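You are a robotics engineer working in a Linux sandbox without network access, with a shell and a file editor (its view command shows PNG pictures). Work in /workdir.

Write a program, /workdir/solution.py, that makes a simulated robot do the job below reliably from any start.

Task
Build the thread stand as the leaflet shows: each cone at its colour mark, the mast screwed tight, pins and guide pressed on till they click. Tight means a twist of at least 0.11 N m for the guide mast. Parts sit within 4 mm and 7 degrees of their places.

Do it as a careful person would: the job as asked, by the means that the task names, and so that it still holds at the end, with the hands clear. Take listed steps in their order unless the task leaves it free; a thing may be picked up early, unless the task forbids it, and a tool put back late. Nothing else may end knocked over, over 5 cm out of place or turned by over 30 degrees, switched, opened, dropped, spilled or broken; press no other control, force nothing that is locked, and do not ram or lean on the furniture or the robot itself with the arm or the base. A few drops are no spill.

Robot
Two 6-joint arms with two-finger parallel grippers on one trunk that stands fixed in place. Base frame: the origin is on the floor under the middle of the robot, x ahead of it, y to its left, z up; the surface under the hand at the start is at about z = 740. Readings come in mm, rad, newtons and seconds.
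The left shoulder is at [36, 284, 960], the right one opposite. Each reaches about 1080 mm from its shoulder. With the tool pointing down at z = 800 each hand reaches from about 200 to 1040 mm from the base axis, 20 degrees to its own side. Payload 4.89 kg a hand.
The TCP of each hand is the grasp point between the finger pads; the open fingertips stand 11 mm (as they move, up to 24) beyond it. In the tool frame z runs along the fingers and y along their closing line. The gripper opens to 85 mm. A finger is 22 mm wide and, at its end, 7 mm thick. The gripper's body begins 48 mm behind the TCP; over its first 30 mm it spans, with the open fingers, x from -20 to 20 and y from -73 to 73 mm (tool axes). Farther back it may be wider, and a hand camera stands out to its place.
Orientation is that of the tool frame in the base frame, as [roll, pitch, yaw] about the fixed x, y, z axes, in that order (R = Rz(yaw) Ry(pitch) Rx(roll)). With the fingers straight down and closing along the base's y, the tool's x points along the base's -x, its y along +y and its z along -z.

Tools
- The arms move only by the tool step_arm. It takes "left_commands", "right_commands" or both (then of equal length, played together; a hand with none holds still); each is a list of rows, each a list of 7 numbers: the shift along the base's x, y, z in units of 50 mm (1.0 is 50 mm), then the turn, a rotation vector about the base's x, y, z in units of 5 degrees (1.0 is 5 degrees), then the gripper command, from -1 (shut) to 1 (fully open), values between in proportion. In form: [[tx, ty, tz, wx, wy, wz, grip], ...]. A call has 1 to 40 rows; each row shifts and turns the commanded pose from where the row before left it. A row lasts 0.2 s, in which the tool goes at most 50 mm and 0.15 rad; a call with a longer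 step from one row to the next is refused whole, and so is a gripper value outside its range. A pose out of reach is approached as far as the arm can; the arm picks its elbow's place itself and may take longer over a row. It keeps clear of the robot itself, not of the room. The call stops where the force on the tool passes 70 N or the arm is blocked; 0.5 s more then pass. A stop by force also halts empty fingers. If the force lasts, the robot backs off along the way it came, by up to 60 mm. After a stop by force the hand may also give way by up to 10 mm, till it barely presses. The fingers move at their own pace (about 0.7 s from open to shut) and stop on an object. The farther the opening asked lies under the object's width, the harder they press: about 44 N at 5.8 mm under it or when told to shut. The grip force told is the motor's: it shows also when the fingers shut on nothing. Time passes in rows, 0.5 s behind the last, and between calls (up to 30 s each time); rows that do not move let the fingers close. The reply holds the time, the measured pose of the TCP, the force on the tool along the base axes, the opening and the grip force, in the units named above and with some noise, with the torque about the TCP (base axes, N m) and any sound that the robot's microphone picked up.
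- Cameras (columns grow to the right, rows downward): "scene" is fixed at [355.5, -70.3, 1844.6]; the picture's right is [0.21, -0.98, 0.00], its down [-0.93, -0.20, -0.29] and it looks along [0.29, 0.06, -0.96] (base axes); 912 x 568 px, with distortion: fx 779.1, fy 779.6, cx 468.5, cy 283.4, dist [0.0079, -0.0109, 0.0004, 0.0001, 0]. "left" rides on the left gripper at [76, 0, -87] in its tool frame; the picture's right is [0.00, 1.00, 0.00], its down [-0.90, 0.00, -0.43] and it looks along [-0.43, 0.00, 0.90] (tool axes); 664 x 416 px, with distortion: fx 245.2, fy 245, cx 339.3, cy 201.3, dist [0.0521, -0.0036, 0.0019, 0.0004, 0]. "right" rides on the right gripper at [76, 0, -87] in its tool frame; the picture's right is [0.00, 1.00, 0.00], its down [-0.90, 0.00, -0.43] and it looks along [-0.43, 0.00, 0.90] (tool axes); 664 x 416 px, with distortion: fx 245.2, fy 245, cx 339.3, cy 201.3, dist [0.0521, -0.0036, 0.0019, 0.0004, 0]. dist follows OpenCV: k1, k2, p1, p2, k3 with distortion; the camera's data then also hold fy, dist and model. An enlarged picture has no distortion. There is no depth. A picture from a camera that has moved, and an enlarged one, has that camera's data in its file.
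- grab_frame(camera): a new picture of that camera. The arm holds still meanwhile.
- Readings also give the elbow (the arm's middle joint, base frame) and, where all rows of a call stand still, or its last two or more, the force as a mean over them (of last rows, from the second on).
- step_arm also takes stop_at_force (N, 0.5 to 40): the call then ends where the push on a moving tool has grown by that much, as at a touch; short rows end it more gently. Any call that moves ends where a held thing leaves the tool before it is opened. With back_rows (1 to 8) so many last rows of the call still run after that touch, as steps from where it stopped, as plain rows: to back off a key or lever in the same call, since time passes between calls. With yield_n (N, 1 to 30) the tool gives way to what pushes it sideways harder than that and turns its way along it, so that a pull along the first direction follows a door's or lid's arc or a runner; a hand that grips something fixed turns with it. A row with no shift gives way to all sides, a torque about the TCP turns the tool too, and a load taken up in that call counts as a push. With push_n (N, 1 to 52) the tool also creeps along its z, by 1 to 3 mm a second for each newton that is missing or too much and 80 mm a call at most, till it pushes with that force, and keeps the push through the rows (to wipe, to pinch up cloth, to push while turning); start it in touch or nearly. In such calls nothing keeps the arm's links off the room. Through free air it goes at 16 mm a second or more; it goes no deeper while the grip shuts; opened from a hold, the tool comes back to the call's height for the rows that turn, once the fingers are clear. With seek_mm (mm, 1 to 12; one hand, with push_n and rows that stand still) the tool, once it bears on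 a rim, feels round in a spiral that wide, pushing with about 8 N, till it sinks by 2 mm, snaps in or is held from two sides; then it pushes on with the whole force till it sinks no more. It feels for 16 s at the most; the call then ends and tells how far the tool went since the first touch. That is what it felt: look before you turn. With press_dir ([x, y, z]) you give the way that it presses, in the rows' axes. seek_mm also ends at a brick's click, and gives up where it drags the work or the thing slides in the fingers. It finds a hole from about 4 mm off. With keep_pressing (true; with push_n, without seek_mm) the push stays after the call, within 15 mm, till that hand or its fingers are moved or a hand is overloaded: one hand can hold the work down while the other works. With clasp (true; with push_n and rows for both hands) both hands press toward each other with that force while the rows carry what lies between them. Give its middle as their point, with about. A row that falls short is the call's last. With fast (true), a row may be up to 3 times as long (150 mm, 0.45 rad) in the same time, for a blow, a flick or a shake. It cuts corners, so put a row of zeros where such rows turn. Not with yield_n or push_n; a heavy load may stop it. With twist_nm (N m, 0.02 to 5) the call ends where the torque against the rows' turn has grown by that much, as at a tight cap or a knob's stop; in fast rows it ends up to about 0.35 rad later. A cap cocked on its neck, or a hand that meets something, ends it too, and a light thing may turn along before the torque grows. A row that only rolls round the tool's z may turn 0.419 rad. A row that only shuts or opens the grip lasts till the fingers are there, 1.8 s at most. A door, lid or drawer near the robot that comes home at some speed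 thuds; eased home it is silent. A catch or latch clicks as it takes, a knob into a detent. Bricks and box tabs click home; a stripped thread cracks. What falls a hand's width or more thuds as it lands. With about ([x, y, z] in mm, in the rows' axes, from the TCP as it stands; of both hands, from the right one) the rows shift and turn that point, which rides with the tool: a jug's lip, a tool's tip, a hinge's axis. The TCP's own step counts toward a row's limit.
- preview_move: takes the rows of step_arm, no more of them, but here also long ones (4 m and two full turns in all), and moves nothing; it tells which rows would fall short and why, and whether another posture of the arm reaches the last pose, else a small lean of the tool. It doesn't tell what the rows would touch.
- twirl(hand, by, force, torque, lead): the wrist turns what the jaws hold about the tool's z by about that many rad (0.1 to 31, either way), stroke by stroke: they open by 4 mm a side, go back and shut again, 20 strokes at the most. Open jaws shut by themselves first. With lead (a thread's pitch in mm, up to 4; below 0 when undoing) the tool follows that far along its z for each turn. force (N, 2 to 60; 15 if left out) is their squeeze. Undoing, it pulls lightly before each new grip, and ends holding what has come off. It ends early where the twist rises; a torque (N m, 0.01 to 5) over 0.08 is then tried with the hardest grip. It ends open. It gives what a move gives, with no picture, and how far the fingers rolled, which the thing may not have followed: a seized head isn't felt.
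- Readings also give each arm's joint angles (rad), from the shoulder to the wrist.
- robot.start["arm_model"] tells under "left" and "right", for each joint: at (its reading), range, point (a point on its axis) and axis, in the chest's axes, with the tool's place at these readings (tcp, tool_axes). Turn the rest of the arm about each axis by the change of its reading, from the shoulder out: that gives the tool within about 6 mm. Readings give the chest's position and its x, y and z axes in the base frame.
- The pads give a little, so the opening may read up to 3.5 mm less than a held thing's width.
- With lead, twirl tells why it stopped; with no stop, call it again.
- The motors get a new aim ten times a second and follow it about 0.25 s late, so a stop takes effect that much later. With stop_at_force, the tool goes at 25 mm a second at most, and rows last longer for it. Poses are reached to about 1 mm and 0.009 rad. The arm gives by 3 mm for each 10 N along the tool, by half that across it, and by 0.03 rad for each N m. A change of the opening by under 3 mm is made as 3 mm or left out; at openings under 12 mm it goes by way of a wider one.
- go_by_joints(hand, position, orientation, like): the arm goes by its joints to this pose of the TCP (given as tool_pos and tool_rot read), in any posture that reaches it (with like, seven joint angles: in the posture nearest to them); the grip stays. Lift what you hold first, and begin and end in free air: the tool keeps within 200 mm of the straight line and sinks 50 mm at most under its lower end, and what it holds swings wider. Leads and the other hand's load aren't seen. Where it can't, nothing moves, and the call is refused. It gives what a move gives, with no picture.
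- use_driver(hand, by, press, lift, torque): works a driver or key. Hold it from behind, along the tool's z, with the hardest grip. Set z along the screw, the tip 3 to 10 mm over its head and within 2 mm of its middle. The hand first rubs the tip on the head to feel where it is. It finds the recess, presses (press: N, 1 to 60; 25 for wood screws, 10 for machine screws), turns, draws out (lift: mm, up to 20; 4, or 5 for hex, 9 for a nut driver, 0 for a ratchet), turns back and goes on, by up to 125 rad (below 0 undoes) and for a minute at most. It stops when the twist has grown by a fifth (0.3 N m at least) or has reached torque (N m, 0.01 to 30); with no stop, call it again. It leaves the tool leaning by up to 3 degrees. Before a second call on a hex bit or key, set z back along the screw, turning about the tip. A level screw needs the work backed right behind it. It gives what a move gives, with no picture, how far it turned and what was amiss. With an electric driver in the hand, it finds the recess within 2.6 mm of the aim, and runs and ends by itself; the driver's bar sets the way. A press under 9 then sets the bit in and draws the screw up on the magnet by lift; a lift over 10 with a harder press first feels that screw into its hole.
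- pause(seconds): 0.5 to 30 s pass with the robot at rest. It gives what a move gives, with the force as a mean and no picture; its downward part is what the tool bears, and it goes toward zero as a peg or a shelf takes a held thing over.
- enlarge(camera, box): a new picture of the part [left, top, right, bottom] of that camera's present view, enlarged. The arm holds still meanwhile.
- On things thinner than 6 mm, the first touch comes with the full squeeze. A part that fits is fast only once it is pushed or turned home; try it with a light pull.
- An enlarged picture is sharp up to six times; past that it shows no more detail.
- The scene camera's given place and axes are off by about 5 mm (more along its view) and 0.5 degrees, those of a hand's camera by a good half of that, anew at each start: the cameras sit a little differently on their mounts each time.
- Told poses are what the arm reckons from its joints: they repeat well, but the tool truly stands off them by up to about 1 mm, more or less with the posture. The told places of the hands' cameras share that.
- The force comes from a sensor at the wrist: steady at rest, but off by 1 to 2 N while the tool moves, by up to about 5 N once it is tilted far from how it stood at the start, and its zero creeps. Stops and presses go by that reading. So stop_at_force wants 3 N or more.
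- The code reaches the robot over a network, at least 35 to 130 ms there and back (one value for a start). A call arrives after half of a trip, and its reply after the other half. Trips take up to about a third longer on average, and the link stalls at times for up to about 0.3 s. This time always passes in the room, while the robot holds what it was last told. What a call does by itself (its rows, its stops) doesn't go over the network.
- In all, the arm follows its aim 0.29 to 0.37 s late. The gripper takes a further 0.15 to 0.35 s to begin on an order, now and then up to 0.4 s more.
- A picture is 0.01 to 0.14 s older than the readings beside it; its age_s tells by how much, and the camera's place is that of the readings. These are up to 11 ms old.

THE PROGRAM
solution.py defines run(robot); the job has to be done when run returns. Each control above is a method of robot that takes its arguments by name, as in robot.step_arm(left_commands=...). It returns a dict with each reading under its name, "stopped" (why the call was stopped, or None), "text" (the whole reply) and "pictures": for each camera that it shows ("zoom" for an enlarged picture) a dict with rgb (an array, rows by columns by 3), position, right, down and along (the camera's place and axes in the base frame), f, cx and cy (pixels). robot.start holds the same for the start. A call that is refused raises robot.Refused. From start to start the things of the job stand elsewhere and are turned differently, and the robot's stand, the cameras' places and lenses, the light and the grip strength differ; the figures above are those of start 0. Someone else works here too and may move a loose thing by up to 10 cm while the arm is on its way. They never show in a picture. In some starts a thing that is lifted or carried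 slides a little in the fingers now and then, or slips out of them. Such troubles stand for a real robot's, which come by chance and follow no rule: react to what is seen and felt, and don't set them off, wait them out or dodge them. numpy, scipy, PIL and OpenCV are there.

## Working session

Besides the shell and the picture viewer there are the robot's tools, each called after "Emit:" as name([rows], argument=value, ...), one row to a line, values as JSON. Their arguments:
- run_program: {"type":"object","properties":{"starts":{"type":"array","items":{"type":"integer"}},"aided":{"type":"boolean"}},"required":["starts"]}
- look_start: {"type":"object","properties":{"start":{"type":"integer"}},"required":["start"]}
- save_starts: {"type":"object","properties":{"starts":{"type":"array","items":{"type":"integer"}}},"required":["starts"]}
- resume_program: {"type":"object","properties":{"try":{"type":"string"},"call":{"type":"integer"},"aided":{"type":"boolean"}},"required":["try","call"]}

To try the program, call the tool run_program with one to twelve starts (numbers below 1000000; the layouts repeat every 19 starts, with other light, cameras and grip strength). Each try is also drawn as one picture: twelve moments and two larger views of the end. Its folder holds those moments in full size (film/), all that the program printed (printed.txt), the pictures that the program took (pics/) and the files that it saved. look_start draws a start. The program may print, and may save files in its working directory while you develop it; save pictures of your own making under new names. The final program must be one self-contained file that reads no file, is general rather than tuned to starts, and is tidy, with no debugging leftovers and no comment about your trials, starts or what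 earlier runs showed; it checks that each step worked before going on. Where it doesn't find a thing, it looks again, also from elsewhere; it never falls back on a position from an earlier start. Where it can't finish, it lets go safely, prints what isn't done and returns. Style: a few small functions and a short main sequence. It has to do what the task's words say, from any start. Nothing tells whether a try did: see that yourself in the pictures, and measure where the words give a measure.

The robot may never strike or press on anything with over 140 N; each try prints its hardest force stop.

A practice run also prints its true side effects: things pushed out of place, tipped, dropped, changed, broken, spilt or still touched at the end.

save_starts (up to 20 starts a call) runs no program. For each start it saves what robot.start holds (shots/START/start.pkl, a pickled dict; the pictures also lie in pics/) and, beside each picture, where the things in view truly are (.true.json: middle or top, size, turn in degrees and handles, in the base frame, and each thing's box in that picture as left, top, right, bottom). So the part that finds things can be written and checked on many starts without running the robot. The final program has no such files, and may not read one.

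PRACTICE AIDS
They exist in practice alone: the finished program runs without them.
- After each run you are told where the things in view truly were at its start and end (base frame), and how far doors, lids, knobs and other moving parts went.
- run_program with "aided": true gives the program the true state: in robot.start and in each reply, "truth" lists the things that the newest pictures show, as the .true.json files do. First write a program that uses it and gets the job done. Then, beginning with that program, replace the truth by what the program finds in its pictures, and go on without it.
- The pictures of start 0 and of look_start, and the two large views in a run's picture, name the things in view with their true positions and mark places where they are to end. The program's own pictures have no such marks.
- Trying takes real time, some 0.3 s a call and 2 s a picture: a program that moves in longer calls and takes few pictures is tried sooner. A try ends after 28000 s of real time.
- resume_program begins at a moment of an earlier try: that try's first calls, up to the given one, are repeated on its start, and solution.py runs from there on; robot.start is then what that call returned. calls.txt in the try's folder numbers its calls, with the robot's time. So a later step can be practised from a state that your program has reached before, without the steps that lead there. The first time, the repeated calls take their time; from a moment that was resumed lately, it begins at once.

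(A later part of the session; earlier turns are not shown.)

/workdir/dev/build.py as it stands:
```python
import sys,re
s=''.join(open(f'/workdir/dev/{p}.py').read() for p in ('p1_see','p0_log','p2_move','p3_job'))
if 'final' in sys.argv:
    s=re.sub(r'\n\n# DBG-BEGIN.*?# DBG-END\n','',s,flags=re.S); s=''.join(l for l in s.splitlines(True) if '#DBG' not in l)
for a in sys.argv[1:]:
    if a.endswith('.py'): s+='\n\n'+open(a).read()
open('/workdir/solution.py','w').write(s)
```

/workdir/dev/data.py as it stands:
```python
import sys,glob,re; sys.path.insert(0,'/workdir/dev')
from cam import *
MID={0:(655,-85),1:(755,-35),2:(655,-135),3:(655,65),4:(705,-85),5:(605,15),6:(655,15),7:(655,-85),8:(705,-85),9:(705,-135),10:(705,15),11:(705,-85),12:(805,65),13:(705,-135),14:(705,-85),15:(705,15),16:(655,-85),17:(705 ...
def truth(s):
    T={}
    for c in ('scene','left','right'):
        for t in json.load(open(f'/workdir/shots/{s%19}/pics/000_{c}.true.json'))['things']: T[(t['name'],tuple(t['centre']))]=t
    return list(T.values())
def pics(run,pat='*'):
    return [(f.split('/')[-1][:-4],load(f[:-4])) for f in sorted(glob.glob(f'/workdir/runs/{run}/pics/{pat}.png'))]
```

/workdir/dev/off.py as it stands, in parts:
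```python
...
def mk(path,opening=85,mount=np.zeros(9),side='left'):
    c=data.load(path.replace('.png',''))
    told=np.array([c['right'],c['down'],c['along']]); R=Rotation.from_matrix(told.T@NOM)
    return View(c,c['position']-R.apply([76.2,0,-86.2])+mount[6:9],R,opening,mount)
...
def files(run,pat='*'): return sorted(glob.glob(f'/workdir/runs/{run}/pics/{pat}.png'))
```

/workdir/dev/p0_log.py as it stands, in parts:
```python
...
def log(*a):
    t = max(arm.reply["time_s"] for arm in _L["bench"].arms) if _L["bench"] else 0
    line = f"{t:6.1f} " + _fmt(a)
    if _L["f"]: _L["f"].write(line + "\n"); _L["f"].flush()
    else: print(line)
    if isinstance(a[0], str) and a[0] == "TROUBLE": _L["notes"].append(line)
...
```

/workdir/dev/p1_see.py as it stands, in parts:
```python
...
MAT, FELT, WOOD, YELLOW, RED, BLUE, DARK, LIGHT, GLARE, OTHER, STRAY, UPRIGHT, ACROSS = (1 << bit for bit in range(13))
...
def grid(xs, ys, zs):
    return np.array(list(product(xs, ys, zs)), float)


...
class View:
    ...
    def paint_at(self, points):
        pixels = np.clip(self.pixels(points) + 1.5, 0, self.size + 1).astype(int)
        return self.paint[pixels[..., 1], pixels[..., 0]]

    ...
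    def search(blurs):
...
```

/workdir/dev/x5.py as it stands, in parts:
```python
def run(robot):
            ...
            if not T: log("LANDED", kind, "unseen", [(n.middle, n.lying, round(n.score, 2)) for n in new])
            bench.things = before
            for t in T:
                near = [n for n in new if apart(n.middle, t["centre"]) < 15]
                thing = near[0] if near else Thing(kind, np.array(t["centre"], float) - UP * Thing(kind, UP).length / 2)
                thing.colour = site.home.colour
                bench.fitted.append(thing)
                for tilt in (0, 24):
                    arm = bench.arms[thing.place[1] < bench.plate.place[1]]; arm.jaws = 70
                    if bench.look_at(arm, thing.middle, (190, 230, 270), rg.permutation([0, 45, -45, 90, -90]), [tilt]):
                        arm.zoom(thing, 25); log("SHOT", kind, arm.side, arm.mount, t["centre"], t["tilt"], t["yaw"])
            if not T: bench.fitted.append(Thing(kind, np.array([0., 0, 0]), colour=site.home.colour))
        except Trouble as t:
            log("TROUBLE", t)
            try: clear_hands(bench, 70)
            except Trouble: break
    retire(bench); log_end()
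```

```bash
cd /workdir/dev; sed -i 's/bench.arms\[thing.place\[1\] < bench.plate.place\[1\]\]/bench.arms[int(thing.place[1] < bench.plate.place[1])]/' x5.py; grep -hE "plate \[|LANDED|DROPPED|TROUBLE" ../runs/020*/log.txt | cut -c1-200; python3 build.py x5.py
```

```text
 164.5 DROPPED dish [835.4 150.8 897.7] thud
 168.5 plate [(([0.4, 0.5, 0.0]), 0.98), (([0.3, 0.4, 0.0]), 0.99), (([0.3, 0.4, 0.0]), 0.99)]
 170.9 LANDED dish [42.0 29.0 26.0] tilt 0 yaw 94.0 abs [846.0, 93.0, 766.0] found [(([-0.7, -0.7, 0.0]), False, 0.81)]
 177.5 DROPPED dish [730.3 -25.8 897.4] thud
 182.1 plate [(([0.3, 0.6, 0.0]), 0.93), (([0.2, 0.5, 0.0]), 0.95), (([0.2, 0.4, 0.0]), 0.96)]
 185.0 LANDED dish [24.0 203.0  5.0] tilt 0 yaw -77.0 abs [726.0, 66.0, 745.0] found [(([-4.6, -1.0, 0.0]), False, 0.84)]
 174.6 DROPPED dish [647.5 136.9 898.9] None
 179.5 plate [(([0.4, 0.4, 0.0]), 0.98), (([0.4, 0.3, 0.0]), 0.98), (([0.3, 0.1, 0.0]), 0.98)]
 185.0 LANDED dish [-62.0 377.5  5.0] tilt 180 yaw 23.0 abs [641.0, 287.0, 745.0] found [(([-2.6, -4.8, 0.0]), False, 0.61)]
 169.7 DROPPED dish [637.3 -41.7 898.2] thud
 174.3 plate [(([0.3, 0.6, 0.0]), 0.98), (([0.3, 0.5, 0.0]), 0.97), (([0.3, 0.4, 0.0]), 0.97)]
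 177.1 LANDED dish [-111.0 -131.5  5.0] tilt 0 yaw -10.0 abs [592.0, -115.0, 745.0] found [(([-0.6, 1.3, 0.0]), False, 0.9)]
 179.8 DROPPED dish [684.2  3.4 873.2] None
 184.5 plate [(([0.3, 0.1, 0.0]), 0.97), (([0.4, 0.2, 0.0]), 0.98), (([0.3, 0.2, 0.0]), 0.99)]
 192.5 LANDED dish [63.0 71.0 26.0] tilt 180 yaw -83.0 abs [715.0, -12.0, 766.0] found [(([-1.5, 3.0, 0.0]), False, 0.54)]
 181.3 DROPPED dish [733.6 99.8 898.0] thud
 185.4 plate [(([0.5, 0.5, 0.0]), 0.96), (([0.5, 0.5, 0.0]), 0.98), (([0.5, 0.2, 0.0]), 0.97)]
 192.2 LANDED dish [18.8 161.2 17.0] tilt 27 yaw 20.0 abs [720.0, 175.0, 757.0] found [(([-1.2, -6.8, -12.0]), False, 0.67)]
```

Emit:
run_program(starts=[303,304,305,306,307], aided=true)

```text
start 303: the program ran to its end; ended at 976 s after 611 calls; force stops 0; side effects: none; picture: runs/021_start303/film.png
truly, at the start (base frame, mm): spool dish middle [559.0, 88.0, 745.0], turned -83.0 degrees; felt pad middle [575.0, -47.0, 744.0], turned 111.0 degrees; cone holder middle [563.0, -176.0, 760.0], turned -132.0 degrees; yellow thread cone middle [719.0, -335.0, 795.0], turned -84.0 degrees; spool dish middle [531.0, 179.0, 745.0], turned 13.0 degrees; felt pad middle [769.0, 402.0, 744.0], turned 152.0 degrees; cone holder middle [689.0, -441.0, 760.0], turned -148.0 degrees; red thread cone middle [712.0, -552.0, 795.0], turned 103.0 degrees; spool dish middle [618.0, 271.0, 745.0], turned 33.0 degrees; felt pad middle [688.0, 127.0, 744.0], turned 41.0 degrees; cone holder middle [957.0, -525.0, 760.0], turned 97.0 degrees; blue thread cone middle [907.0, -378.0, 795.0], turned -79.0 degrees; spool pin middle [833.0, 294.0, 798.0], turned -109.0 degrees; spool pin middle [818.0, 249.0, 798.0], turned -109.0 degrees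; spool pin middle [802.0, 203.0, 798.0], turned -109.0 degrees; guide mast middle [785.0, 152.0, 841.0], turned -109.0 degrees
truly, at the end (base frame, mm): spool dish middle [557.0, 87.0, 745.0], turned -89.0 degrees; felt pad middle [757.0, -7.0, 765.0], turned 25.0 degrees; cone holder middle [629.0, -247.0, 758.0], turned -178.0 degrees; yellow thread cone middle [535.0, -101.0, 765.0], turned 4.0 degrees; spool dish middle [675.0, -16.0, 766.0], turned 14.0 degrees; felt pad middle [740.0, -118.0, 771.0], turned -170.0 degrees; cone holder middle [565.0, -395.0, 760.0], turned 122.0 degrees; red thread cone middle [641.0, -503.0, 795.0], turned 105.0 degrees; spool dish middle [736.0, -164.0, 766.0], turned -152.0 degrees; felt pad middle [722.0, -40.0, 769.0], turned 37.0 degrees; cone holder middle [877.0, -249.0, 758.0], turned -173.0 degrees; blue thread cone middle [813.0, -259.0, 795.0], turned -77.0 degrees; spool pin middle [705.0, 10.0, 799.0], turned -16.0 degrees; spool pin middle [704.0, -84.0, 800.0], turned -18.0 degrees; spool pin middle [705.0, -180.0, 799.0], turned -9.0 degrees; guide mast middle [777.0, -85.0, 856.0], turned -78.0 degrees
 209.9 TROUBLE the pin does not go on

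start 304: the program ran to its end; ended at 763 s after 459 calls; force stops 0; side effects: none; picture: runs/021_start304/film.png
truly, at the start (base frame, mm): spool dish middle [577.0, 142.0, 745.0], turned -148.0 degrees; felt pad middle [806.0, -92.0, 744.0], turned 76.0 degrees; cone holder middle [634.0, -333.0, 760.0], turned -92.0 degrees; yellow thread cone middle [729.0, -286.0, 795.0], turned -30.0 degrees; spool dish middle [519.0, 31.0, 745.0], turned -31.0 degrees; felt pad middle [560.0, 271.0, 744.0], turned -52.0 degrees; cone holder middle [776.0, -545.0, 760.0], turned -90.0 degrees; red thread cone middle [743.0, -381.0, 795.0], turned -16.0 degrees; spool dish middle [856.0, 284.0, 745.0], turned -34.0 degrees; felt pad middle [729.0, 307.0, 744.0], turned -164.0 degrees; cone holder middle [881.0, -426.0, 760.0], turned 4.0 degrees; blue thread cone middle [822.0, -240.0, 795.0], turned 87.0 degrees; spool pin middle [810.0, 182.0, 798.0], turned -89.0 degrees; spool pin middle [811.0, 134.0, 798.0], turned -89.0 degrees; spool pin middle [812.0, 86.0, 798.0], turned -89.0 degrees; guide mast middle [813.0, 32.0, 841.0], turned -89.0 degrees
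truly, at the end (base frame, mm): spool dish middle [613.0, 115.0, 745.0], turned -177.0 degrees; felt pad middle [796.0, -81.0, 744.0], turned 63.0 degrees; cone holder middle [663.0, -310.0, 760.0], turned -101.0 degrees; yellow thread cone middle [432.0, -159.0, 764.0], turned -157.0 degrees; spool dish middle [519.0, 33.0, 745.0], turned -31.0 degrees; felt pad middle [560.0, 272.0, 744.0], turned -60.0 degrees; cone holder middle [668.0, -359.0, 758.0], turned -130.0 degrees; red thread cone middle [712.0, -293.0, 765.0], turned 29.0 degrees; spool dish middle [733.0, 135.0, 745.0], turned -9.0 degrees; felt pad middle [729.0, 309.0, 744.0], turned -177.0 degrees; cone holder middle [704.0, -129.0, 781.0], turned 8.0 degrees; blue thread cone middle [709.0, -179.0, 816.0], turned 111.0 degrees; spool pin middle [655.0, 10.0, 799.0], turned -30.0 degrees; spool pin middle [656.0, -87.0, 800.0], turned -30.0 degrees; spool pin middle [655.0, -180.0, 799.0], turned 1.0 degrees; guide mast middle [727.0, -85.0, 856.0], turned -74.0 degrees
 289.7 TROUBLE the pad is not in the jaws

start 305: the program ran to its end; ended at 827 s after 502 calls; force stops 0; side effects: none; picture: runs/021_start305/film.png
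truly, at the start (base frame, mm): spool dish middle [705.0, 187.0, 745.0], turned 102.0 degrees; felt pad middle [575.0, 86.0, 744.0], turned 24.0 degrees; cone holder middle [617.0, -61.0, 760.0], turned -12.0 degrees; yellow thread cone middle [901.0, -340.0, 795.0], turned 127.0 degrees; spool dish middle [934.0, 27.0, 745.0], turned 8.0 degrees; felt pad middle [612.0, 269.0, 744.0], turned 126.0 degrees; cone holder middle [916.0, -69.0, 760.0], turned 64.0 degrees; red thread cone middle [993.0, -486.0, 795.0], turned -176.0 degrees; spool dish middle [753.0, 442.0, 745.0], turned 62.0 degrees; felt pad middle [616.0, 378.0, 744.0], turned -9.0 degrees; cone holder middle [774.0, -383.0, 760.0], turned 176.0 degrees; blue thread cone middle [645.0, -228.0, 795.0], turned -103.0 degrees; spool pin middle [804.0, 310.0, 798.0], turned -59.0 degrees; spool pin middle [829.0, 268.0, 798.0], turned -59.0 degrees; spool pin middle [853.0, 227.0, 798.0], turned -59.0 degrees; guide mast middle [881.0, 181.0, 841.0], turned -59.0 degrees
truly, at the end (base frame, mm): spool dish middle [735.0, 151.0, 745.0], turned -89.0 degrees; felt pad middle [692.0, 11.0, 759.0], turned 35.0 degrees; cone holder middle [579.0, -35.0, 758.0], turned 73.0 degrees; yellow thread cone middle [729.0, -15.0, 786.0], turned 163.0 degrees; spool dish middle [896.0, 36.0, 745.0], turned 22.0 degrees; felt pad middle [683.0, 129.0, 744.0], turned 141.0 degrees; cone holder middle [935.0, -11.0, 760.0], turned 67.0 degrees; red thread cone middle [782.0, -244.0, 764.0], turned 175.0 degrees; spool dish middle [763.0, 216.0, 745.0], turned 69.0 degrees; felt pad middle [616.0, 378.0, 744.0], turned -9.0 degrees; cone holder middle [832.0, -366.0, 760.0], turned -169.0 degrees; blue thread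 cone middle [542.0, -129.0, 765.0], turned 170.0 degrees; spool pin middle [756.0, 61.0, 800.0], turned -13.0 degrees; spool pin middle [755.0, -35.0, 800.0], turned -29.0 degrees; spool pin middle [754.0, -128.0, 800.0], turned 19.0 degrees; guide mast middle [827.0, -35.0, 856.0], turned -59.0 degrees

start 306: the program ran to its end; ended at 1113 s after 832 calls; force stops 0; side effects: none; picture: runs/021_start306/film.png
truly, at the start (base frame, mm): spool dish middle [542.0, -207.0, 745.0], turned 1.0 degrees; felt pad middle [584.0, 354.0, 744.0], turned 131.0 degrees; cone holder middle [499.0, -93.0, 760.0], turned -135.0 degrees; yellow thread cone middle [914.0, -478.0, 795.0], turned -121.0 degrees; spool dish middle [577.0, 145.0, 745.0], turned 96.0 degrees; felt pad middle [673.0, 128.0, 744.0], turned 124.0 degrees; cone holder middle [794.0, -616.0, 760.0], turned -108.0 degrees; red thread cone middle [664.0, -615.0, 795.0], turned -73.0 degrees; spool dish middle [512.0, 252.0, 745.0], turned 40.0 degrees; felt pad middle [523.0, -2.0, 744.0], turned -44.0 degrees; cone holder middle [769.0, -399.0, 760.0], turned -180.0 degrees; blue thread cone middle [663.0, -380.0, 795.0], turned 28.0 degrees; spool pin middle [815.0, 249.0, 798.0], turned -105.0 degrees; spool pin middle [803.0, 202.0, 798.0], turned -105.0 degrees; spool pin middle [791.0, 156.0, 798.0], turned -105.0 degrees; guide mast middle [778.0, 103.0, 841.0], turned -105.0 degrees
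truly, at the end (base frame, mm): spool dish middle [541.0, -205.0, 745.0], turned 1.0 degrees; felt pad middle [643.0, -12.0, 775.0], turned 132.0 degrees; cone holder middle [603.0, -62.0, 781.0], turned -80.0 degrees; yellow thread cone middle [920.0, -468.0, 795.0], turned -152.0 degrees; spool dish middle [694.0, -143.0, 766.0], turned 55.0 degrees; felt pad middle [670.0, 128.0, 744.0], turned 126.0 degrees; cone holder middle [806.0, -272.0, 758.0], turned -47.0 degrees; red thread cone middle [666.0, -509.0, 795.0], turned -63.0 degrees; spool dish middle [629.0, -4.0, 766.0], turned 87.0 degrees; felt pad middle [570.0, -15.0, 744.0], turned -42.0 degrees; cone holder middle [725.0, -296.0, 760.0], turned 167.0 degrees; blue thread cone middle [701.0, -223.0, 816.0], turned -4.0 degrees; spool pin middle [655.0, -40.0, 799.0], turned -30.0 degrees; spool pin middle [655.0, -135.0, 799.0], turned -148.0 degrees; spool pin middle [655.0, -230.0, 799.0], turned 0.0 degrees; guide mast middle [546.0, -105.0, 835.0], turned -104.0 degrees
 577.1 TROUBLE the mast does not go on
 696.0 TROUBLE the mast does not go on
 815.6 TROUBLE the mast does not go on
 936.8 TROUBLE the mast does not go on
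 936.8 TROUBLE the mast does not go on

start 307: the program ran to its end; ended at 823 s after 492 calls; force stops 0; side effects: none; picture: runs/021_start307/film.png
truly, at the start (base frame, mm): spool dish middle [804.0, 70.0, 745.0], turned -84.0 degrees; felt pad middle [503.0, 28.0, 744.0], turned 100.0 degrees; cone holder middle [652.0, -433.0, 760.0], turned -105.0 degrees; yellow thread cone middle [829.0, -159.0, 795.0], turned -104.0 degrees; spool dish middle [749.0, 543.0, 745.0], turned -80.0 degrees; felt pad middle [585.0, 436.0, 744.0], turned -177.0 degrees; cone holder middle [829.0, -65.0, 760.0], turned -125.0 degrees; red thread cone middle [832.0, -245.0, 795.0], turned -15.0 degrees; spool dish middle [506.0, 262.0, 745.0], turned 113.0 degrees; felt pad middle [648.0, 303.0, 744.0], turned -93.0 degrees; cone holder middle [786.0, -394.0, 760.0], turned 176.0 degrees; blue thread cone middle [733.0, -168.0, 795.0], turned 179.0 degrees; spool pin middle [736.0, 406.0, 798.0], turned -91.0 degrees; spool pin middle [736.0, 358.0, 798.0], turned -91.0 degrees; spool pin middle [735.0, 310.0, 798.0], turned -91.0 degrees; guide mast middle [734.0, 256.0, 841.0], turned -91.0 degrees
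truly, at the end (base frame, mm): spool dish middle [807.0, 69.0, 745.0], turned -81.0 degrees; felt pad middle [551.0, 61.0, 744.0], turned 131.0 degrees; cone holder middle [683.0, -397.0, 758.0], turned -79.0 degrees; yellow thread cone middle [833.0, -167.0, 765.0], turned -97.0 degrees; spool dish middle [617.0, 395.0, 745.0], turned -175.0 degrees; felt pad middle [680.0, -7.0, 765.0], turned -111.0 degrees; cone holder middle [796.0, 235.0, 758.0], turned -75.0 degrees; red thread cone middle [768.0, -217.0, 795.0], turned -21.0 degrees; spool dish middle [560.0, 153.0, 745.0], turned 106.0 degrees; felt pad middle [628.0, 37.0, 765.0], turned -96.0 degrees; cone holder middle [806.0, 73.0, 767.0], turned -94.0 degrees; blue thread cone middle [722.0, -135.0, 795.0], turned -173.0 degrees; spool pin middle [655.0, 162.0, 800.0], turned -15.0 degrees; spool pin middle [655.0, 65.0, 799.0], turned -151.0 degrees; spool pin middle [655.0, -30.0, 799.0], turned -1.0 degrees; guide mast middle [727.0, 65.0, 856.0], turned -91.0 degrees
 509.8 TROUBLE no clear way
```

```bash
cd /workdir/runs; grep -E "LANDED|TROUBLE" 021*/log.txt | sed 's/021_start//; s/.log.txt//; s/abs \[[^]]*\]//; s/yaw [-0-9.]*//; s/LANDED//; s/\.0\b//g; s/[()]//g' | cut -c1-130
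```

```text
303: 209.9 TROUBLE the pin does not go on
303: 337.2  dish [-147 174  5] tilt 0   found [[0.8, -1, 0], False, 0.87]
303: 362  dish [-29 71 26] tilt 0   found [[-0.2, -1.5, 0], False, 0.86]
303: 398.8  dish [32 -76 26] tilt 180   found [[-0.7, -3.3, 0], False, 0.52]
303: 430.6  pad [52 80 25] tilt 180   found [[0.3, -2.9, 0], False, 0.88]
303: 456.4  pad [18 47 29] tilt 10   found [[1.1, -2, -4], False, 0.69]
303: 487.5  pad [30 -31 31] tilt 167   found [[1.1, -2.3, -6], False, 0.64]
303: 523.8  holder [-91 -123  18] tilt 96   found [[-0.7, -1.4, 0], True, 0.63]
303: 581  holder [-139 -308  20] tilt 0   found [[-3.6, -1, 0], False, 0.7]
303: 622.6  holder [173 -162  18] tilt 96   found [[-4.9, -4.6, 0], True, 0.66]
303: 835.6  cone [-168 -14  25] tilt 94   found [[-1.1, -0.8, -0.5], True, 0.66]
303: 863.2  cone [-63 -416  55] tilt 0   found [[-0.5, -1.3, 0], False, 0.87]
303: 892.6  cone [109 -172  55] tilt 0   found [[-2.9, -0.2, 0], False, 0.84]
303: 970.5  guide unseen []
304: 171.6  dish [-134 123  5] tilt 0   found [[-2, -5, 0], False, 0.84]
304: 195.2  dish [-40 205  5] tilt 0   found [[-2.2, -5, 0], False, 0.84]
304: 222  dish [80 225  5] tilt 0   found [[-2.3, -4.2, 0], False, 0.85]
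304: 249.9  pad [143  9  4] tilt 0   found [[-1.3, -5, 0], False, 0.78]
304: 273.9  pad [-93 362  4] tilt 0   found [[-1.5, -5.1, 0], False, 0.84]
304: 289.7 TROUBLE the pad is not in the jaws
304: 320.5  holder [-13 -187  20] tilt 0   found [[-1.4, -5, 0], False, 0.69]
304: 368.7  holder [51 -39 41] tilt 0   found [[-1.5, -4.9, 0], False, 0.59]
304: 416.5  holder [15 -269  18] tilt 96   found [[-1.4, -1.3, 0], True, 0.66]
304: 636.5  cone [-221 -69  24] tilt 95   found []
304: 680.8  cone [50 -203  25] tilt 94   found [[-2.1, -4, -0.5], True, 0.68]
304: 709.2  cone [56 -89 76] tilt 0   found [[-1.4, -4.1, 0], False, 0.74]
304: 757.1  guide unseen []
305: 168  dish [141 70  5] tilt 0   found [[0.9, 0.5, 0], False, 0.93]
305: 198.8  dish [-20 185  5] tilt 180   found [[1.1, 0.2, 0], False, 0.55]
305: 226.3  dish [8 250  5] tilt 0   found [[0.4, -0.1, 0], False, 0.89]
305: 250.1  pad [-101 109  4] tilt 0   found [[0.5, 0.5, 0], False, 0.84]
305: 273.3  pad [-72 163  4] tilt 0   found [[0.3, -0.1, 0], False, 0.82]
305: 299.1  pad [-62 45 20] tilt 43   found [[0.1,  3.8, -16], False, 0.58]
305: 343  holder [-176  -1  18] tilt 96   found [[-0.6, 3.4, 0], True, 0.63]
305: 386.1  holder [180 23 20] tilt 0   found [[0.9, 1.1, 0], False, 0.7]
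305: 446  holder [24 -169  20] tilt 0   found [[-0.6, 2.4, 0], False, 0.72]
305: 668.6  cone [-26 19 46] tilt 94   found [[0.9, 0.6, -0.5], True, 0.64]
305: 718.6  cone [-8 -209  25] tilt 94   found [[-0.3, 0.8, -0.5], True, 0.7]
305: 756.2  cone [20 -209  25] tilt 94   found []
305: 756.2  cone [-213 -95  25] tilt 94   found []
305: 813.3  guide [-70 -251  27] tilt 23   found []
306: 167.6  dish [-116 -68  5] tilt 0   found [[2.6, -2.6, 0], False, 0.87]
306: 202.7  dish [37 -6 26] tilt 0   found [[2.1, -3.1, 0], False, 0.67]
306: 235.7  dish [-28 133 26] tilt 0   found [[1.9, -2.2, 0], False, 0.83]
306: 263.1  pad [-87 122  4] tilt 0   found [[1.7, -2.8, 0], False, 0.75]
306: 284.6  pad [13 265  4] tilt 0   found [[2, -1.5, 0], False, 0.8]
306: 312.6  pad [-14 125 35] tilt 0   found [[5.5,  1.3, -10], False, 0.75]
306: 341.8  holder [-54 75 41] tilt 0   found [[2.1, -2.6, 0], False, 0.63]
306: 400.2  holder [67 -158  20] tilt 0   found [[2.4, -3.2, 0], False, 0.56]
306: 455.9  holder [151 -137  18] tilt 96   found [[0.8, -1.4, 0], True, 0.56]
306: 577.1 TROUBLE the mast does not go on
306: 696 TROUBLE the mast does not go on
306: 815.6 TROUBLE the mast does not go on
306: 936.8 TROUBLE the mast does not go on
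306: 936.8 TROUBLE the mast does not go on
306: 980.8  cone [203 -253  55] tilt 0   found [[1.5, -2, 0], False, 0.73]
306:1008.9  cone [263 -331  55] tilt 0   found [[-251.8, -43,  0], False, 0.83]
306:1008.9  cone [ 9 -372  55] tilt 0   found [[2.2, -2, 0], False, 0.83]
306:1056.5  cone [44 -86 76] tilt 0   found [[-1.1, -1.7, 0], False, 0.65]
306:1108  guide unseen [[710.2, -357.1, 753], False, 0.4]
307: 172.6  dish [148.5  4.5  5] tilt 0   found [[0.5, 0.3, 0], False, 0.84]
307: 201.7  dish [-95.5 87.5  5] tilt 0   found [[1.7, 1.2, 0], False, 0.8]
307: 231.7  dish [-38.5 329.5  5] tilt 180   found [[0.9, 0.1, 0], False, 0.51]
307: 258.5  pad [-104.5  -4.5  4] tilt 0   found [[1.1, 1.3, 0], False, 0.69]
307: 290.5  pad [-27.5 -28.5 25] tilt 0   found [[0.8, 0.7, 0], False, 0.8]
307: 325.3  pad [24.5 -72.5 25] tilt 0   found [[-0.3, -0.2, 0], False, 0.8]
307: 380.3  holder [140.5 169.5 18] tilt 96   found [[2.3, 1.4, 0], True, 0.54]
307: 451.9  holder [150.5  7.5 27] tilt 9   found [[3.2, -2.4, -7], False, 0.49]
307: 494  holder [27.5 -462.5  18] tilt 96   found [[1.5, 0.7, 0], True, 0.7]
307: 509.8 TROUBLE no clear way
307: 710.1  cone [177.5 -232.5  25] tilt 94   found [[1.3, 1.2, -0.5], True, 0.71]
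307: 733.9  cone [112.5 -282.5  55] tilt 0   found [[-0.3, 0.1, 0], False, 0.81]
307: 768.4  cone [66.5 -200.5  55] tilt 0   found [[-0.8, 1.5, 0], False, 0.67]
307: 817.5  guide unseen []
```

```bash
cd /workdir/runs; grep -h "plate \[" 021*/log.txt | cut -c1-140 | awk 'NR%2==0'; awk '$1>130 && $1<215' 021_start303/log.txt | grep -v aimed | cut -c1-170 | head -16; awk '$1>440 && $1<520' 021_start306/log.txt | grep -v aimed | cut -c1-170 | head -16
```

```text
 334.8 plate [(([0.5, -0.1, 0.0]), 0.98), (([0.2, -0.1, 0.0]), 0.98), (([0.4, -0.2, 0.0]), 0.98)]
 516.0 plate [(([-1.2, 0.0, 0.0]), 0.23), (([0.3, -0.1, 0.0]), 0.97), (([1.6, -0.1, 0.0]), 0.98)]
 169.1 plate [(([0.2, 0.5, 0.0]), 0.96), (([0.4, 0.6, 0.0]), 0.97), (([0.5, 0.4, 0.0]), 0.97)]
 313.7 plate [(([0.7, 0.5, 0.0]), 0.99), (([0.3, 0.4, 0.0]), 1.0), (([0.0, 0.5, 0.0]), 1.0)]
 166.2 plate [(([0.5, 0.0, 0.0]), 0.99), (([0.6, 0.1, 0.0]), 0.99), (([0.7, -0.1, 0.0]), 0.99)]
 322.5 plate [(([0.6, 0.1, 0.0]), 0.97), (([0.6, 0.1, 0.0]), 0.98), (([0.5, -0.1, 0.0]), 0.99)]
 165.3 plate [(([0.4, 0.0, 0.0]), 0.93), (([0.2, -0.1, 0.0]), 0.95), (([0.1, -0.2, 0.0]), 0.94)]
 339.9 plate [(([5.2, -8.7, 0.0]), 0.23), (([0.3, -0.0, 0.0]), 0.93), (([-0.1, -0.2, 0.0]), 0.95)]
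 712.5 plate [(([-2.1, 1.9, 0.0]), 0.17), (([0.1, -0.2, 0.0]), 0.94), (([0.2, -0.5, 0.0]), 0.94)]
 972.7 plate [(([-3.5, 2.9, 0.0]), 0.17), (([0.2, 0.4, 0.0]), 0.94), (([1.1, 0.3, 0.0]), 0.95)]
 256.7 plate [(([0.5, 0.4, 0.0]), 0.92), (([0.4, 0.2, 0.0]), 0.94), (([0.4, 0.1, 0.0]), 0.94)]
 704.1 plate [(([-0.5, -0.2, 0.0]), 0.96), (([0.4, -0.0, 0.0]), 0.88), (([1.3, -0.3, 0.0]), 0.94)]
 133.6 tap (0, 0) [0.3 0.2 0.2] [0.2 -0.2 1.5]
 136.4 socket [0.1 0.0 0.0] 0.56
 136.4   truth pin [-4.3 0.4 1.2] tilt 5 yaw -18.0
 136.4 held [0.2 -0.4 -3.2][-0.2 1.5 -0.0] 0.50 | [-1.7 -0.2 -0.0][-0.1 0.9 0.0] 0.43 | 
 140.7 tap (0, 0) [-0.2 -0.4 -0.3] [-0.1 -0.5 1.3]
 144.8 tap (1, 0) [1.6 0.2 -0.4] [0.0 0.2 0.6]
 148.8 tap (-1, 0) [-1.2 0.1 -0.1] [0.3 -0.9 0.1]
 152.7 tap (0, 1) [0.3 0.5 -0.3] [0.3 0.3 0.1]
 158.6 tap (0, -1) [-0.3 -0.4 -0.1] [0.4 -0.3 1.2]
 161.4 socket [-0.3 0.0 0.0] 0.67
 161.4   truth pin [-3.7 1.2 1.5] tilt 4 yaw -18.0
 161.4 held [-7.7 -0.2 -0.9][0.0 4.9 0.0] 0.54 | [0.9 -0.2 -0.0][0.0 -0.5 0.0] 0.45 | 
 165.7 tap (0, 0) [0.7 -0.1 -0.2] [0.1 0.0 1.0]
 168.9 tap (1, 0) [0.7 0.3 -0.1] [0.6 -1.2 0.2]
 173.8 tap (-1, 0) [-0.5 -0.5 0.0] [0.5 0.1 0.6]
 178.6 tap (0, 1) [0.1 0.9 -0.1] [0.3 -0.1 0.9]
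 455.9   truth holder [21.7 16.4 -0.6] tilt 96 yaw -51.0
 455.9   postures [0.2, 0.19, 0.19]
 455.9 stray holder [787.0 -292.0 760.0] 0.67 -> True [799.3 -289.2 758.0] 30 0.2 [49.5]
 455.9   truth holder [-158.3 460.4  -0.6] tilt 96 yaw -51.0
 455.9   postures [0.21, 0.21, 0.19]
 455.9 stray holder [967.0 -736.0 760.0] 0.42 -> True [966.5 -724.4 758.0] -15 0.21 [36.6]
 455.9   truth holder [2.2 2.8 1.4] tilt 96 yaw -51.0
 455.9   postures [0.56, 0.36, 0.34]
 455.9 stray holder [806.6 -278.4 758.0] 1.0 -> True [808.8 -275.4 758.0] 23 0.56 [45.7]
 455.9   truth holder [-206.5 121.4  1.4] tilt 96 yaw -51.0
 455.9   postures [0.42, 0.39, 0.29]
 455.9 stray holder [1015.3 -397.0 758.0] 0.61 -> True [1009.9 -388.4 758.0] -73 0.42 [12.0]
 455.9 new holder [790.5 -283.2 760.1] 0.56
 455.9 LANDED holder [151.0 -137.0  18.0] tilt 96 yaw -51.0 abs [808.0, -274.0, 758.0] found [(([0.8, -1.4, 0.0]), True, 0.56)]
 465.7   truth holder [-0.1 -0.2 1.4] tilt 96 yaw -51.0
 465.7 SHOT holder right [-1.2 1.1 1.2 0.2 -0.4 0.3 3.2 -2.0 1.2] [808.0, -274.0, 758.0] 96 -51.0
```

```bash
cd /workdir/runs; grep -hE "DROPPED guide|stray guide|truth guide" 021*/log.txt | cut -c1-130 | head -30; awk '$1>494 && $1<530' 021_start307/log.txt | cut -c1-170 | head -12; python3 - <<'E'
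import cv2,glob,numpy as np
ims=[cv2.imread(sorted(glob.glob(f'/workdir/runs/021_start{s}/film/*.png'))[-1]) for s in range(303,308)]
print(ims[0].shape)
ims=[cv2.resize(i,(640,400),interpolation=cv2.INTER_AREA) for i in ims]+[np.zeros((400,640,3),np.uint8)]
cv2.imwrite('/workdir/view/m.png',np.vstack([np.hstack(ims[:3]),np.hstack(ims[3:])]))
E
```

```text
 948.8 DROPPED guide [731.6 -141.6 956.5] thud, thud
 955.8 stray guide [615.6 -30.7 753.0] 1.0 -> False [606.6 -19.1 753.0] -179 0.1 [39.2]
 955.8 stray guide [616.1 -78.5 753.0] 0.84 -> False [621.6 -71.6 753.0] -170 0.23 [46.9]
 955.8 stray guide [741.0 -57.4 774.0] 0.9 -> False [722.6 -55.5 774.0] 0 0.1 [30.6]
 955.8 stray guide [746.2 -117.0 774.0] 0.86 -> False [745.5 -115.4 774.0] 1 0.12 [30.2]
 961.9 stray guide [833.4 -126.2 753.0] 0.83 -> False [821.3 -107.8 753.0] -6 0.12 [38.6]
 961.9 stray guide [832.0 -42.0 753.0] 0.66 -> False [823.5 -39.5 753.0] -6 0.1 [56.7]
 970.5 stray guide [829.8 -109.3 753.0] 0.92 -> False [816.8 -103.1 753.0] -6 0.15 [32.6]
 970.5 stray guide [727.5 -257.0 753.0] 0.68 -> False [739.8 -257.7 753.0] -74 0.12 [41.4]
 970.5 stray guide [741.0 -148.5 774.0] 0.82 -> False [726.0 -147.2 774.0] -6 0.18 [35.6]
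 970.5 stray guide [724.8 -198.2 774.0] 0.68 -> False [733.0 -199.0 774.0] -11 0.16 [28.4]
 736.5 DROPPED guide [635.7 -195.0 1012.0] thud, thud
 742.1 stray guide [565.3 -119.9 753.0] 1.0 -> False [567.9 -109.0 753.0] -169 0.07 [81.2]
 742.1 stray guide [563.7 -73.3 753.0] 1.0 -> False [583.8 -87.8 753.0] 177 0.12 [63.2]
 742.1 stray guide [693.5 -58.6 774.0] 0.92 -> False [678.7 -72.9 774.0] 5 0.08 [24.9]
 742.1 stray guide [625.8 -51.2 774.0] 0.84 -> False [629.1 -64.7 774.0] 153 0.14 [28.8]
 748.8 stray guide [783.0 -42.5 753.0] 0.49 -> False [798.6 -45.5 753.0] -2 0.13 [74.9]
 757.1 stray guide [570.0 -290.0 753.0] 0.43 -> False [581.6 -291.8 753.0] -159 0.11 [35.9]
 757.1 stray guide [592.5 -375.5 753.0] 0.39 -> False [596.9 -376.3 753.0] -144 0.24 [44.0]
 781.4   truth guide [26.5 22.3 0.9] tilt 0 yaw 130.0
 785.5   truth guide [26.0 22.2 0.9] tilt 0 yaw 130.0
 793.3 DROPPED guide [725.5 -227.3 893.0] thud
 798.9 stray guide [671.5 -75.2 753.0] 0.6 -> False [657.4 -82.2 753.0] 157 0.08 [37.4]
 798.9 stray guide [666.0 -142.5 753.0] 0.47 -> False [678.4 -142.1 753.0] 164 0.09 [60.5]
 798.9 stray guide [709.0 -102.0 774.0] 0.51 -> False [701.6 -102.2 774.0] -174 0.12 [22.7]
 798.9 stray guide [793.5 -125.5 774.0] 0.41 -> False [795.9 -124.4 774.0] -53 0.05 [35.3]
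 803.5   truth guide [-194.8 -211.2  14.9] tilt 23 yaw -174.0
 803.5 stray guide [880.6 -72.2 753.0] 1.0 -> False [873.7 -71.9 753.0] 7 0.1 [49.1]
 803.5   truth guide [-193.9 -252.5  14.9] tilt 23 yaw -174.0
 803.5 stray guide [879.7 -30.9 753.0] 1.0 -> False [887.3 -33.5 753.0] 5 0.07 [32.1]
 509.8   truth holder [-2.1 0.2 0.6] tilt 96 yaw -79.0
 509.8 SHOT holder right [2.2 2.4 -1.5 -0.0 0.1 0.3 0.2 1.2 -0.4] [683.0, -397.0, 758.0] 96 -79.0
 509.8 way [0.0 0.0 0.0 0.0 0.0 0.0] [683.9 -395.7 867.3 -45.0  24.0  0.0] -3
 509.8 TROUBLE no clear way
 512.9 == ('mast', 1)
 512.9 grasp mast left [734.9 256.1 901.0  0.0  0.0  0.0] 37
 519.2   truth mast [-4.2 0.8 0.6] tilt 0 yaw -91.0
 519.2 seen [735.9 256.3 746.0] [1.0 0.2 0.0] 0.0 0.67
 523.9   truth mast [-2.5 0.5 0.6] tilt 0 yaw -91.0
 523.9 low [0.3 -0.4 0.6 0.0 -0.2 0.1] [0.1 0.3 0.0] 0.59
(400, 640, 3)
```

View /workdir/view/m.png

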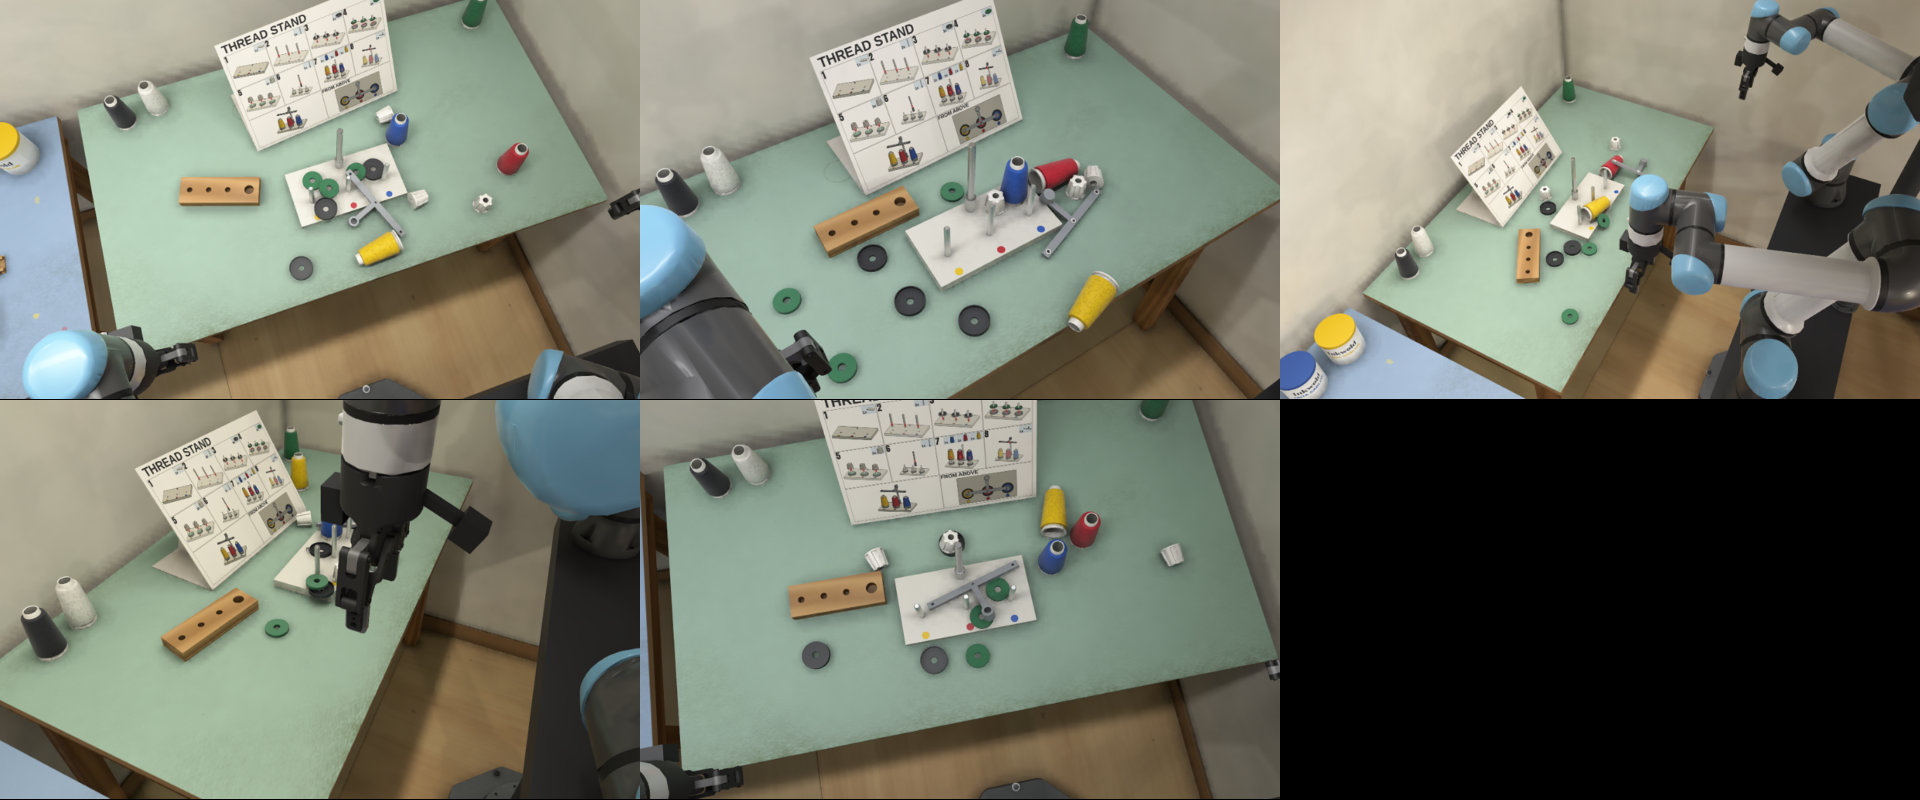

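```bash
cd /workdir/runs; for s in 019_start214 019_start216 019_start219 021_start304; do grep -B5 "the pad is not in the jaws" $s/log.txt | grep -v truth | cut -c1-170; echo; done; echo MOVED; for f in 01[4569]*/log.txt; do awk -v f=${f%%/*} '/==/{cur=$3 $4} /TROUBLE|DROPPED/{bad=cur} (/ gone /|| / new /) && cur!=bad {print f,cur,$0}' $f; done | cut -c1-100 | head -40
```

```text
 236.1 grasp pad left [428.5 37.5 764.3  0.0  0.0  0.0] 40
 238.3 seen [429.3 38.0 740.0] [0.8 0.5 0.0] 0.0 0.64
 241.4 low [0.1 0.1 -0.0 -0.2 -0.2 -0.0] [-0.1 0.4 0.0] 0.56
 243.7   reply left None stopped in row 3 (left hand): the held thing left the tool; the commanded pose is now the measured one [429.2 38.0 764.6  0.2 -0.1  0.3] [-0.2 0.
 244.9   reply left None stopped in row 3 (left hand): the held thing left the tool; the commanded pose is now the measured one [428.9 37.9 794.0  0.2 -0.0  0.3] [0.3 0.1
 245.9 TROUBLE the pad is not in the jaws

 255.2 low [-0.3 -0.3 -0.5 -0.1 -0.1 -0.1] [0.3 0.2 0.0] 0.6
 262.6 socket [-0.8 0.2 0.0] 0.81
 262.6 held [-1.5 2.2 1.1][-0.1 0.0 0.0] 0.66 | [-0.6 2.2 0.0][0.0 -1.3 0.0] 0.65 | 
 264.6   aimed [-0.1 -0.3 3.2]
 265.1 tap (0, 0) [0.0 -0.1 2.2] [0.2 0.3 -0.3]
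 265.1 TROUBLE the pad is not in the jaws

 294.8 CONFIRM pad [-0.5 -0.9 2.0] [0.0 0.0 0.0] 0.54 0.83
 294.8 == ('pad', 2)
 294.8 grasp pad left [746.5 471.9 764.3  0.0  0.0  0.0] 40
 299.4 seen [746.0 470.5 740.0] [-0.5 -1.4 0.0] 0.0 0.72
 302.4 low [-0.9 -0.3 -0.8 0.0 0.1 0.3] [-0.2 0.2 0.0] 0.58
 307.6 TROUBLE the pad is not in the jaws

 280.8 seen [727.2 301.9 740.0] [-0.3 1.4 0.0] 0.0 0.76
 284.8 low [0.1 0.3 0.1 0.2 -0.1 -0.3] [-0.1 0.0 0.0] 0.53
 288.8   reply left None stopped in row 3 (left hand): the held thing left the tool; the commanded pose is now the measured one [727.0 301.8 794.3 -14.8 -0.2 -0.3] [-0.5 
 289.7 TROUBLE the pad is not in the jaws

MOVED
014_start4 ('dish',1)  192.4 new dish [676.9 258.9 740.0] 1.0
014_start4 ('dish',1)  193.9 new dish [705.5 274.4 740.0] 1.0
014_start4 ('dish',1)  196.0 new dish [703.5 274.4 740.0] 1.0
015_start14 ('pin',2)  123.1 gone pad [563.5 24.9 740.0]
015_start14 ('dish',0)  159.8 new pad [562.0 25.5 740.0] 0.99
019_start210 ('cone',0)  563.9 gone cone [899.4 -342.2 740.0]
019_start210 ('cone',0)  563.9 new cone yellow [882.0 -380.0 740.0] 1.0
019_start210 ('cone',0)  566.0 gone cone [882.0 -380.0 740.0]
019_start210 ('cone',0)  566.0 new cone yellow [859.5 -419.0 740.0] 0.88
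019_start212 ('cone',0)  563.5 new cone yellow [838.6 -104.9 740.0] 1.0
019_start216 ('dish',2)  224.8 new dish [488.4 295.5 740.0] 0.92
019_start220 ('pin',0)  117.0 new pin [770.2 233.7 746.0] 0.62
019_start220 ('pin',0)  163.5 new pin [849.6 204.3 746.0] 0.38
```

```bash
cd /workdir/dev; cat > t35.py <<'E'
from off import *
import re
for run,l in (('019_start209',0),('019_start210',1),('019_start214',5),('021_start303',18),('020_start297',12)):
    P=[]
    for f in [f for f in files(run,'*left')+files(run,'*right') if '000_' not in f and int(f.split('/')[-1][:3])<32]:
        v=mk(f); x,y=data.MID[l]
        g=grid(np.arange(x-350,x+500,4),np.arange(y-800,y+800,4),[740]); near=np.hypot(*(g-v.place)[:,:2].T)<400
        g=g[near]; P.append(g[v.paint_at(g)==MAT]-[x,y,0])
    P=np.vstack(P); print(run,np.percentile(P[:,0],[0.02,99.98]),np.percentile(P[:,1],[0.02,99.98]))
E
python3 t35.py; python3 - <<'E'
import glob,re,numpy as np
S={}
for f in glob.glob('/workdir/runs/01[5-9]*/log.txt'):
    for l in open(f):
        if '==' in l: k=l.split("'")[1]
        for key,pat in (('held',r' held .*\] ([\d.]+) \| (FAR)?$'),('seen',r' seen .* ([\d.]+)$'),('socket',r' socket .* ([\d.]+)$')):
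            m=re.search(pat,l)
            if m: S.setdefault((key,k),[]).append(float(m.group(1)))
for k in sorted(S): print(k,len(S[k]),np.percentile(S[k],[0,2,10,50]).round(2))
E
```

```text
019_start209 [-234.  470.] [-624.    629.75]
019_start210 [-230.  466.] [-628.  620.]
019_start214 [-230.  466.] [-620.  624.]
021_start303 [-230.  466.] [-612.  620.]
020_start297 [-230.  426.] [-624.  620.]
('held', 'cone') 72 [0.42 0.48 0.55 0.61]
('held', 'dish') 76 [0.69 0.71 0.75 0.8 ]
('held', 'guide') 82 [0.37 0.48 0.51 0.54]
('held', 'holder') 72 [0.49 0.49 0.52 0.58]
('held', 'mast') 25 [0.28 0.33 0.41 0.47]
('held', 'pad') 76 [0.5  0.57 0.61 0.68]
('held', 'pin') 124 [0.23 0.31 0.42 0.5 ]
('seen', 'cone') 87 [0.63 0.65 0.67 0.75]
('seen', 'dish') 113 [0.06 0.21 0.25 0.81]
('seen', 'guide') 125 [0.4  0.57 0.62 0.71]
('seen', 'holder') 87 [0.4  0.42 0.55 0.64]
('seen', 'mast') 42 [0.34 0.34 0.35 0.65]
('seen', 'pad') 78 [0.64 0.65 0.68 0.74]
('seen', 'pin') 201 [0.15 0.29 0.39 0.62]
('socket', 'cone') 72 [0.53 0.54 0.57 0.76]
('socket', 'dish') 76 [0.56 0.57 0.61 0.7 ]
('socket', 'guide') 82 [0.52 0.55 0.62 0.73]
('socket', 'holder') 72 [0.52 0.55 0.6  0.69]
('socket', 'mast') 25 [0.46 0.48 0.58 0.71]
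('socket', 'pad') 76 [0.56 0.6  0.64 0.71]
('socket', 'pin') 124 [0.09 0.09 0.77 0.95]
```

```bash
cd /workdir/runs; grep -h "left the tool" 019_start21[45]/log.txt 021_start304/log.txt | sed 's/the commanded pose is now the measured one//' | cut -c1-200; awk '$1>245 && $1<285' 019_start214/log.txt | cut -c1-150 | grep -v stray | head -12;  awk '$1>283 && $1<325' 019_start215/log.txt | cut -c1-150 | grep -v aimed | head -14
```

```text
 243.7   reply left None stopped in row 3 (left hand): the held thing left the tool;  [429.2 38.0 764.6  0.2 -0.1  0.3] [-0.2 0.0 -0.2] 42.5 3.4
 244.9   reply left None stopped in row 3 (left hand): the held thing left the tool;  [428.9 37.9 794.0  0.2 -0.0  0.3] [0.3 0.1 -0.9] 41.6 0.0
 321.8   reply left None stopped in row 1 (left hand): the held thing left the tool;  [656.4 -82.1 877.9 -0.0  1.0  0.1] [-0.5 0.2 -2.8] 41.9 3.2
 288.8   reply left None stopped in row 3 (left hand): the held thing left the tool;  [727.0 301.8 794.3 -14.8 -0.2 -0.3] [-0.5 0.2 -0.7] 41.2 0.1
 245.9 TROUBLE the pad is not in the jaws
 249.6 grasp pad left [429.3 38.0 764.3  0.0  0.0  0.0] 40
 251.0 seen [427.9 39.4 740.0] [-1.3 1.4 0.0] 0.0 0.65
 254.2 low [0.2 -0.0 -0.4 0.2 0.4 -0.3] [-0.1 0.3 0.0] 0.58
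 261.9 socket [0.3 0.0 0.0] 0.68
 261.9 held [0.5 1.5 -0.4][0.1 -1.2 -0.0] 0.67 | [0.2 1.5 -0.0][0.1 -0.8 -0.0] 0.67 | 
 265.9   aimed [0.2 0.4 2.7]
 268.2 tap (0, 0) [-0.4 0.5 -3.1] [0.3 0.2 0.6]
 272.7 slid [-0.2 -0.3 0.1] [0.2 0.1 0.2] 44.5 
 276.2 CONFIRM pad [-0.2 -0.5 -0.1] [0.0 0.0 0.0] 0.5 0.83
 276.2 == ('pad', 1)
 276.2 grasp pad left [457.4 152.6 764.3  0.0  0.0  0.0] 40
 285.6 low [-0.4 -0.0 0.8 0.0 -0.1 -0.1] [0.4 -0.2 0.0] 0.59
 294.9 socket [0.6 0.3 0.0] 0.7
 294.9 held [-0.5 1.2 2.2][-0.1 -0.2 0.0] 0.64 | [-0.5 1.2 2.2][-0.1 -0.2 -0.0] 0.64 | FAR
 298.9 tap (0, 0) [0.4 0.0 -1.3] [-1.0 -0.3 0.8]
 300.2 tap (0, 0) [0.4 0.0 -1.3] [-0.4 -0.3 0.5]
 303.7 socket [0.6 0.1 0.0] 0.74
 303.7 held [-0.5 0.0 -1.1][-0.0 0.3 0.0] 0.67 | [-1.3 0.1 -0.0][-0.0 1.4 -0.0] 0.66 | 
 307.7 tap (0, 0) [0.0 0.5 -1.6] [-0.4 0.1 0.8]
 309.0 tap (0, 0) [0.0 0.3 -1.6] [-0.4 -0.3 1.2]
 312.7 tap (1, 0) [1.2 -0.2 -0.7] [-0.2 -0.2 0.2]
 316.9 tap (-1, 0) [-0.7 0.1 -2.6] [-0.6 0.2 -1.0]
 318.4 tap (-1, 0) [-0.6 -0.0 -2.6] [-0.5 0.2 0.0]
 319.8 tap (-1, 0) [-0.6 -0.0 -2.7] [-0.3 -0.1 0.3]
 321.8   reply left None stopped in row 1 (left hand): the held thing left the tool; the commanded pose is now the measured one [656.4 -82.1 877.9 -0.
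```

```bash
cd /workdir/dev; python3 fits.py 019_start216:262.6.2 019_start215:294.9.2 019_start214:261.9.2 019_start214:241.4.0 019_start219:302.4.0 021_start304:284.8.0
```

```text
Traceback (most recent call last):
  File "/workdir/dev/fits.py", line 29, in <module>
    rs+= [c[int(i[0])]] if i else c
          ~^^^^^^^^^^^
IndexError: list index out of range
```

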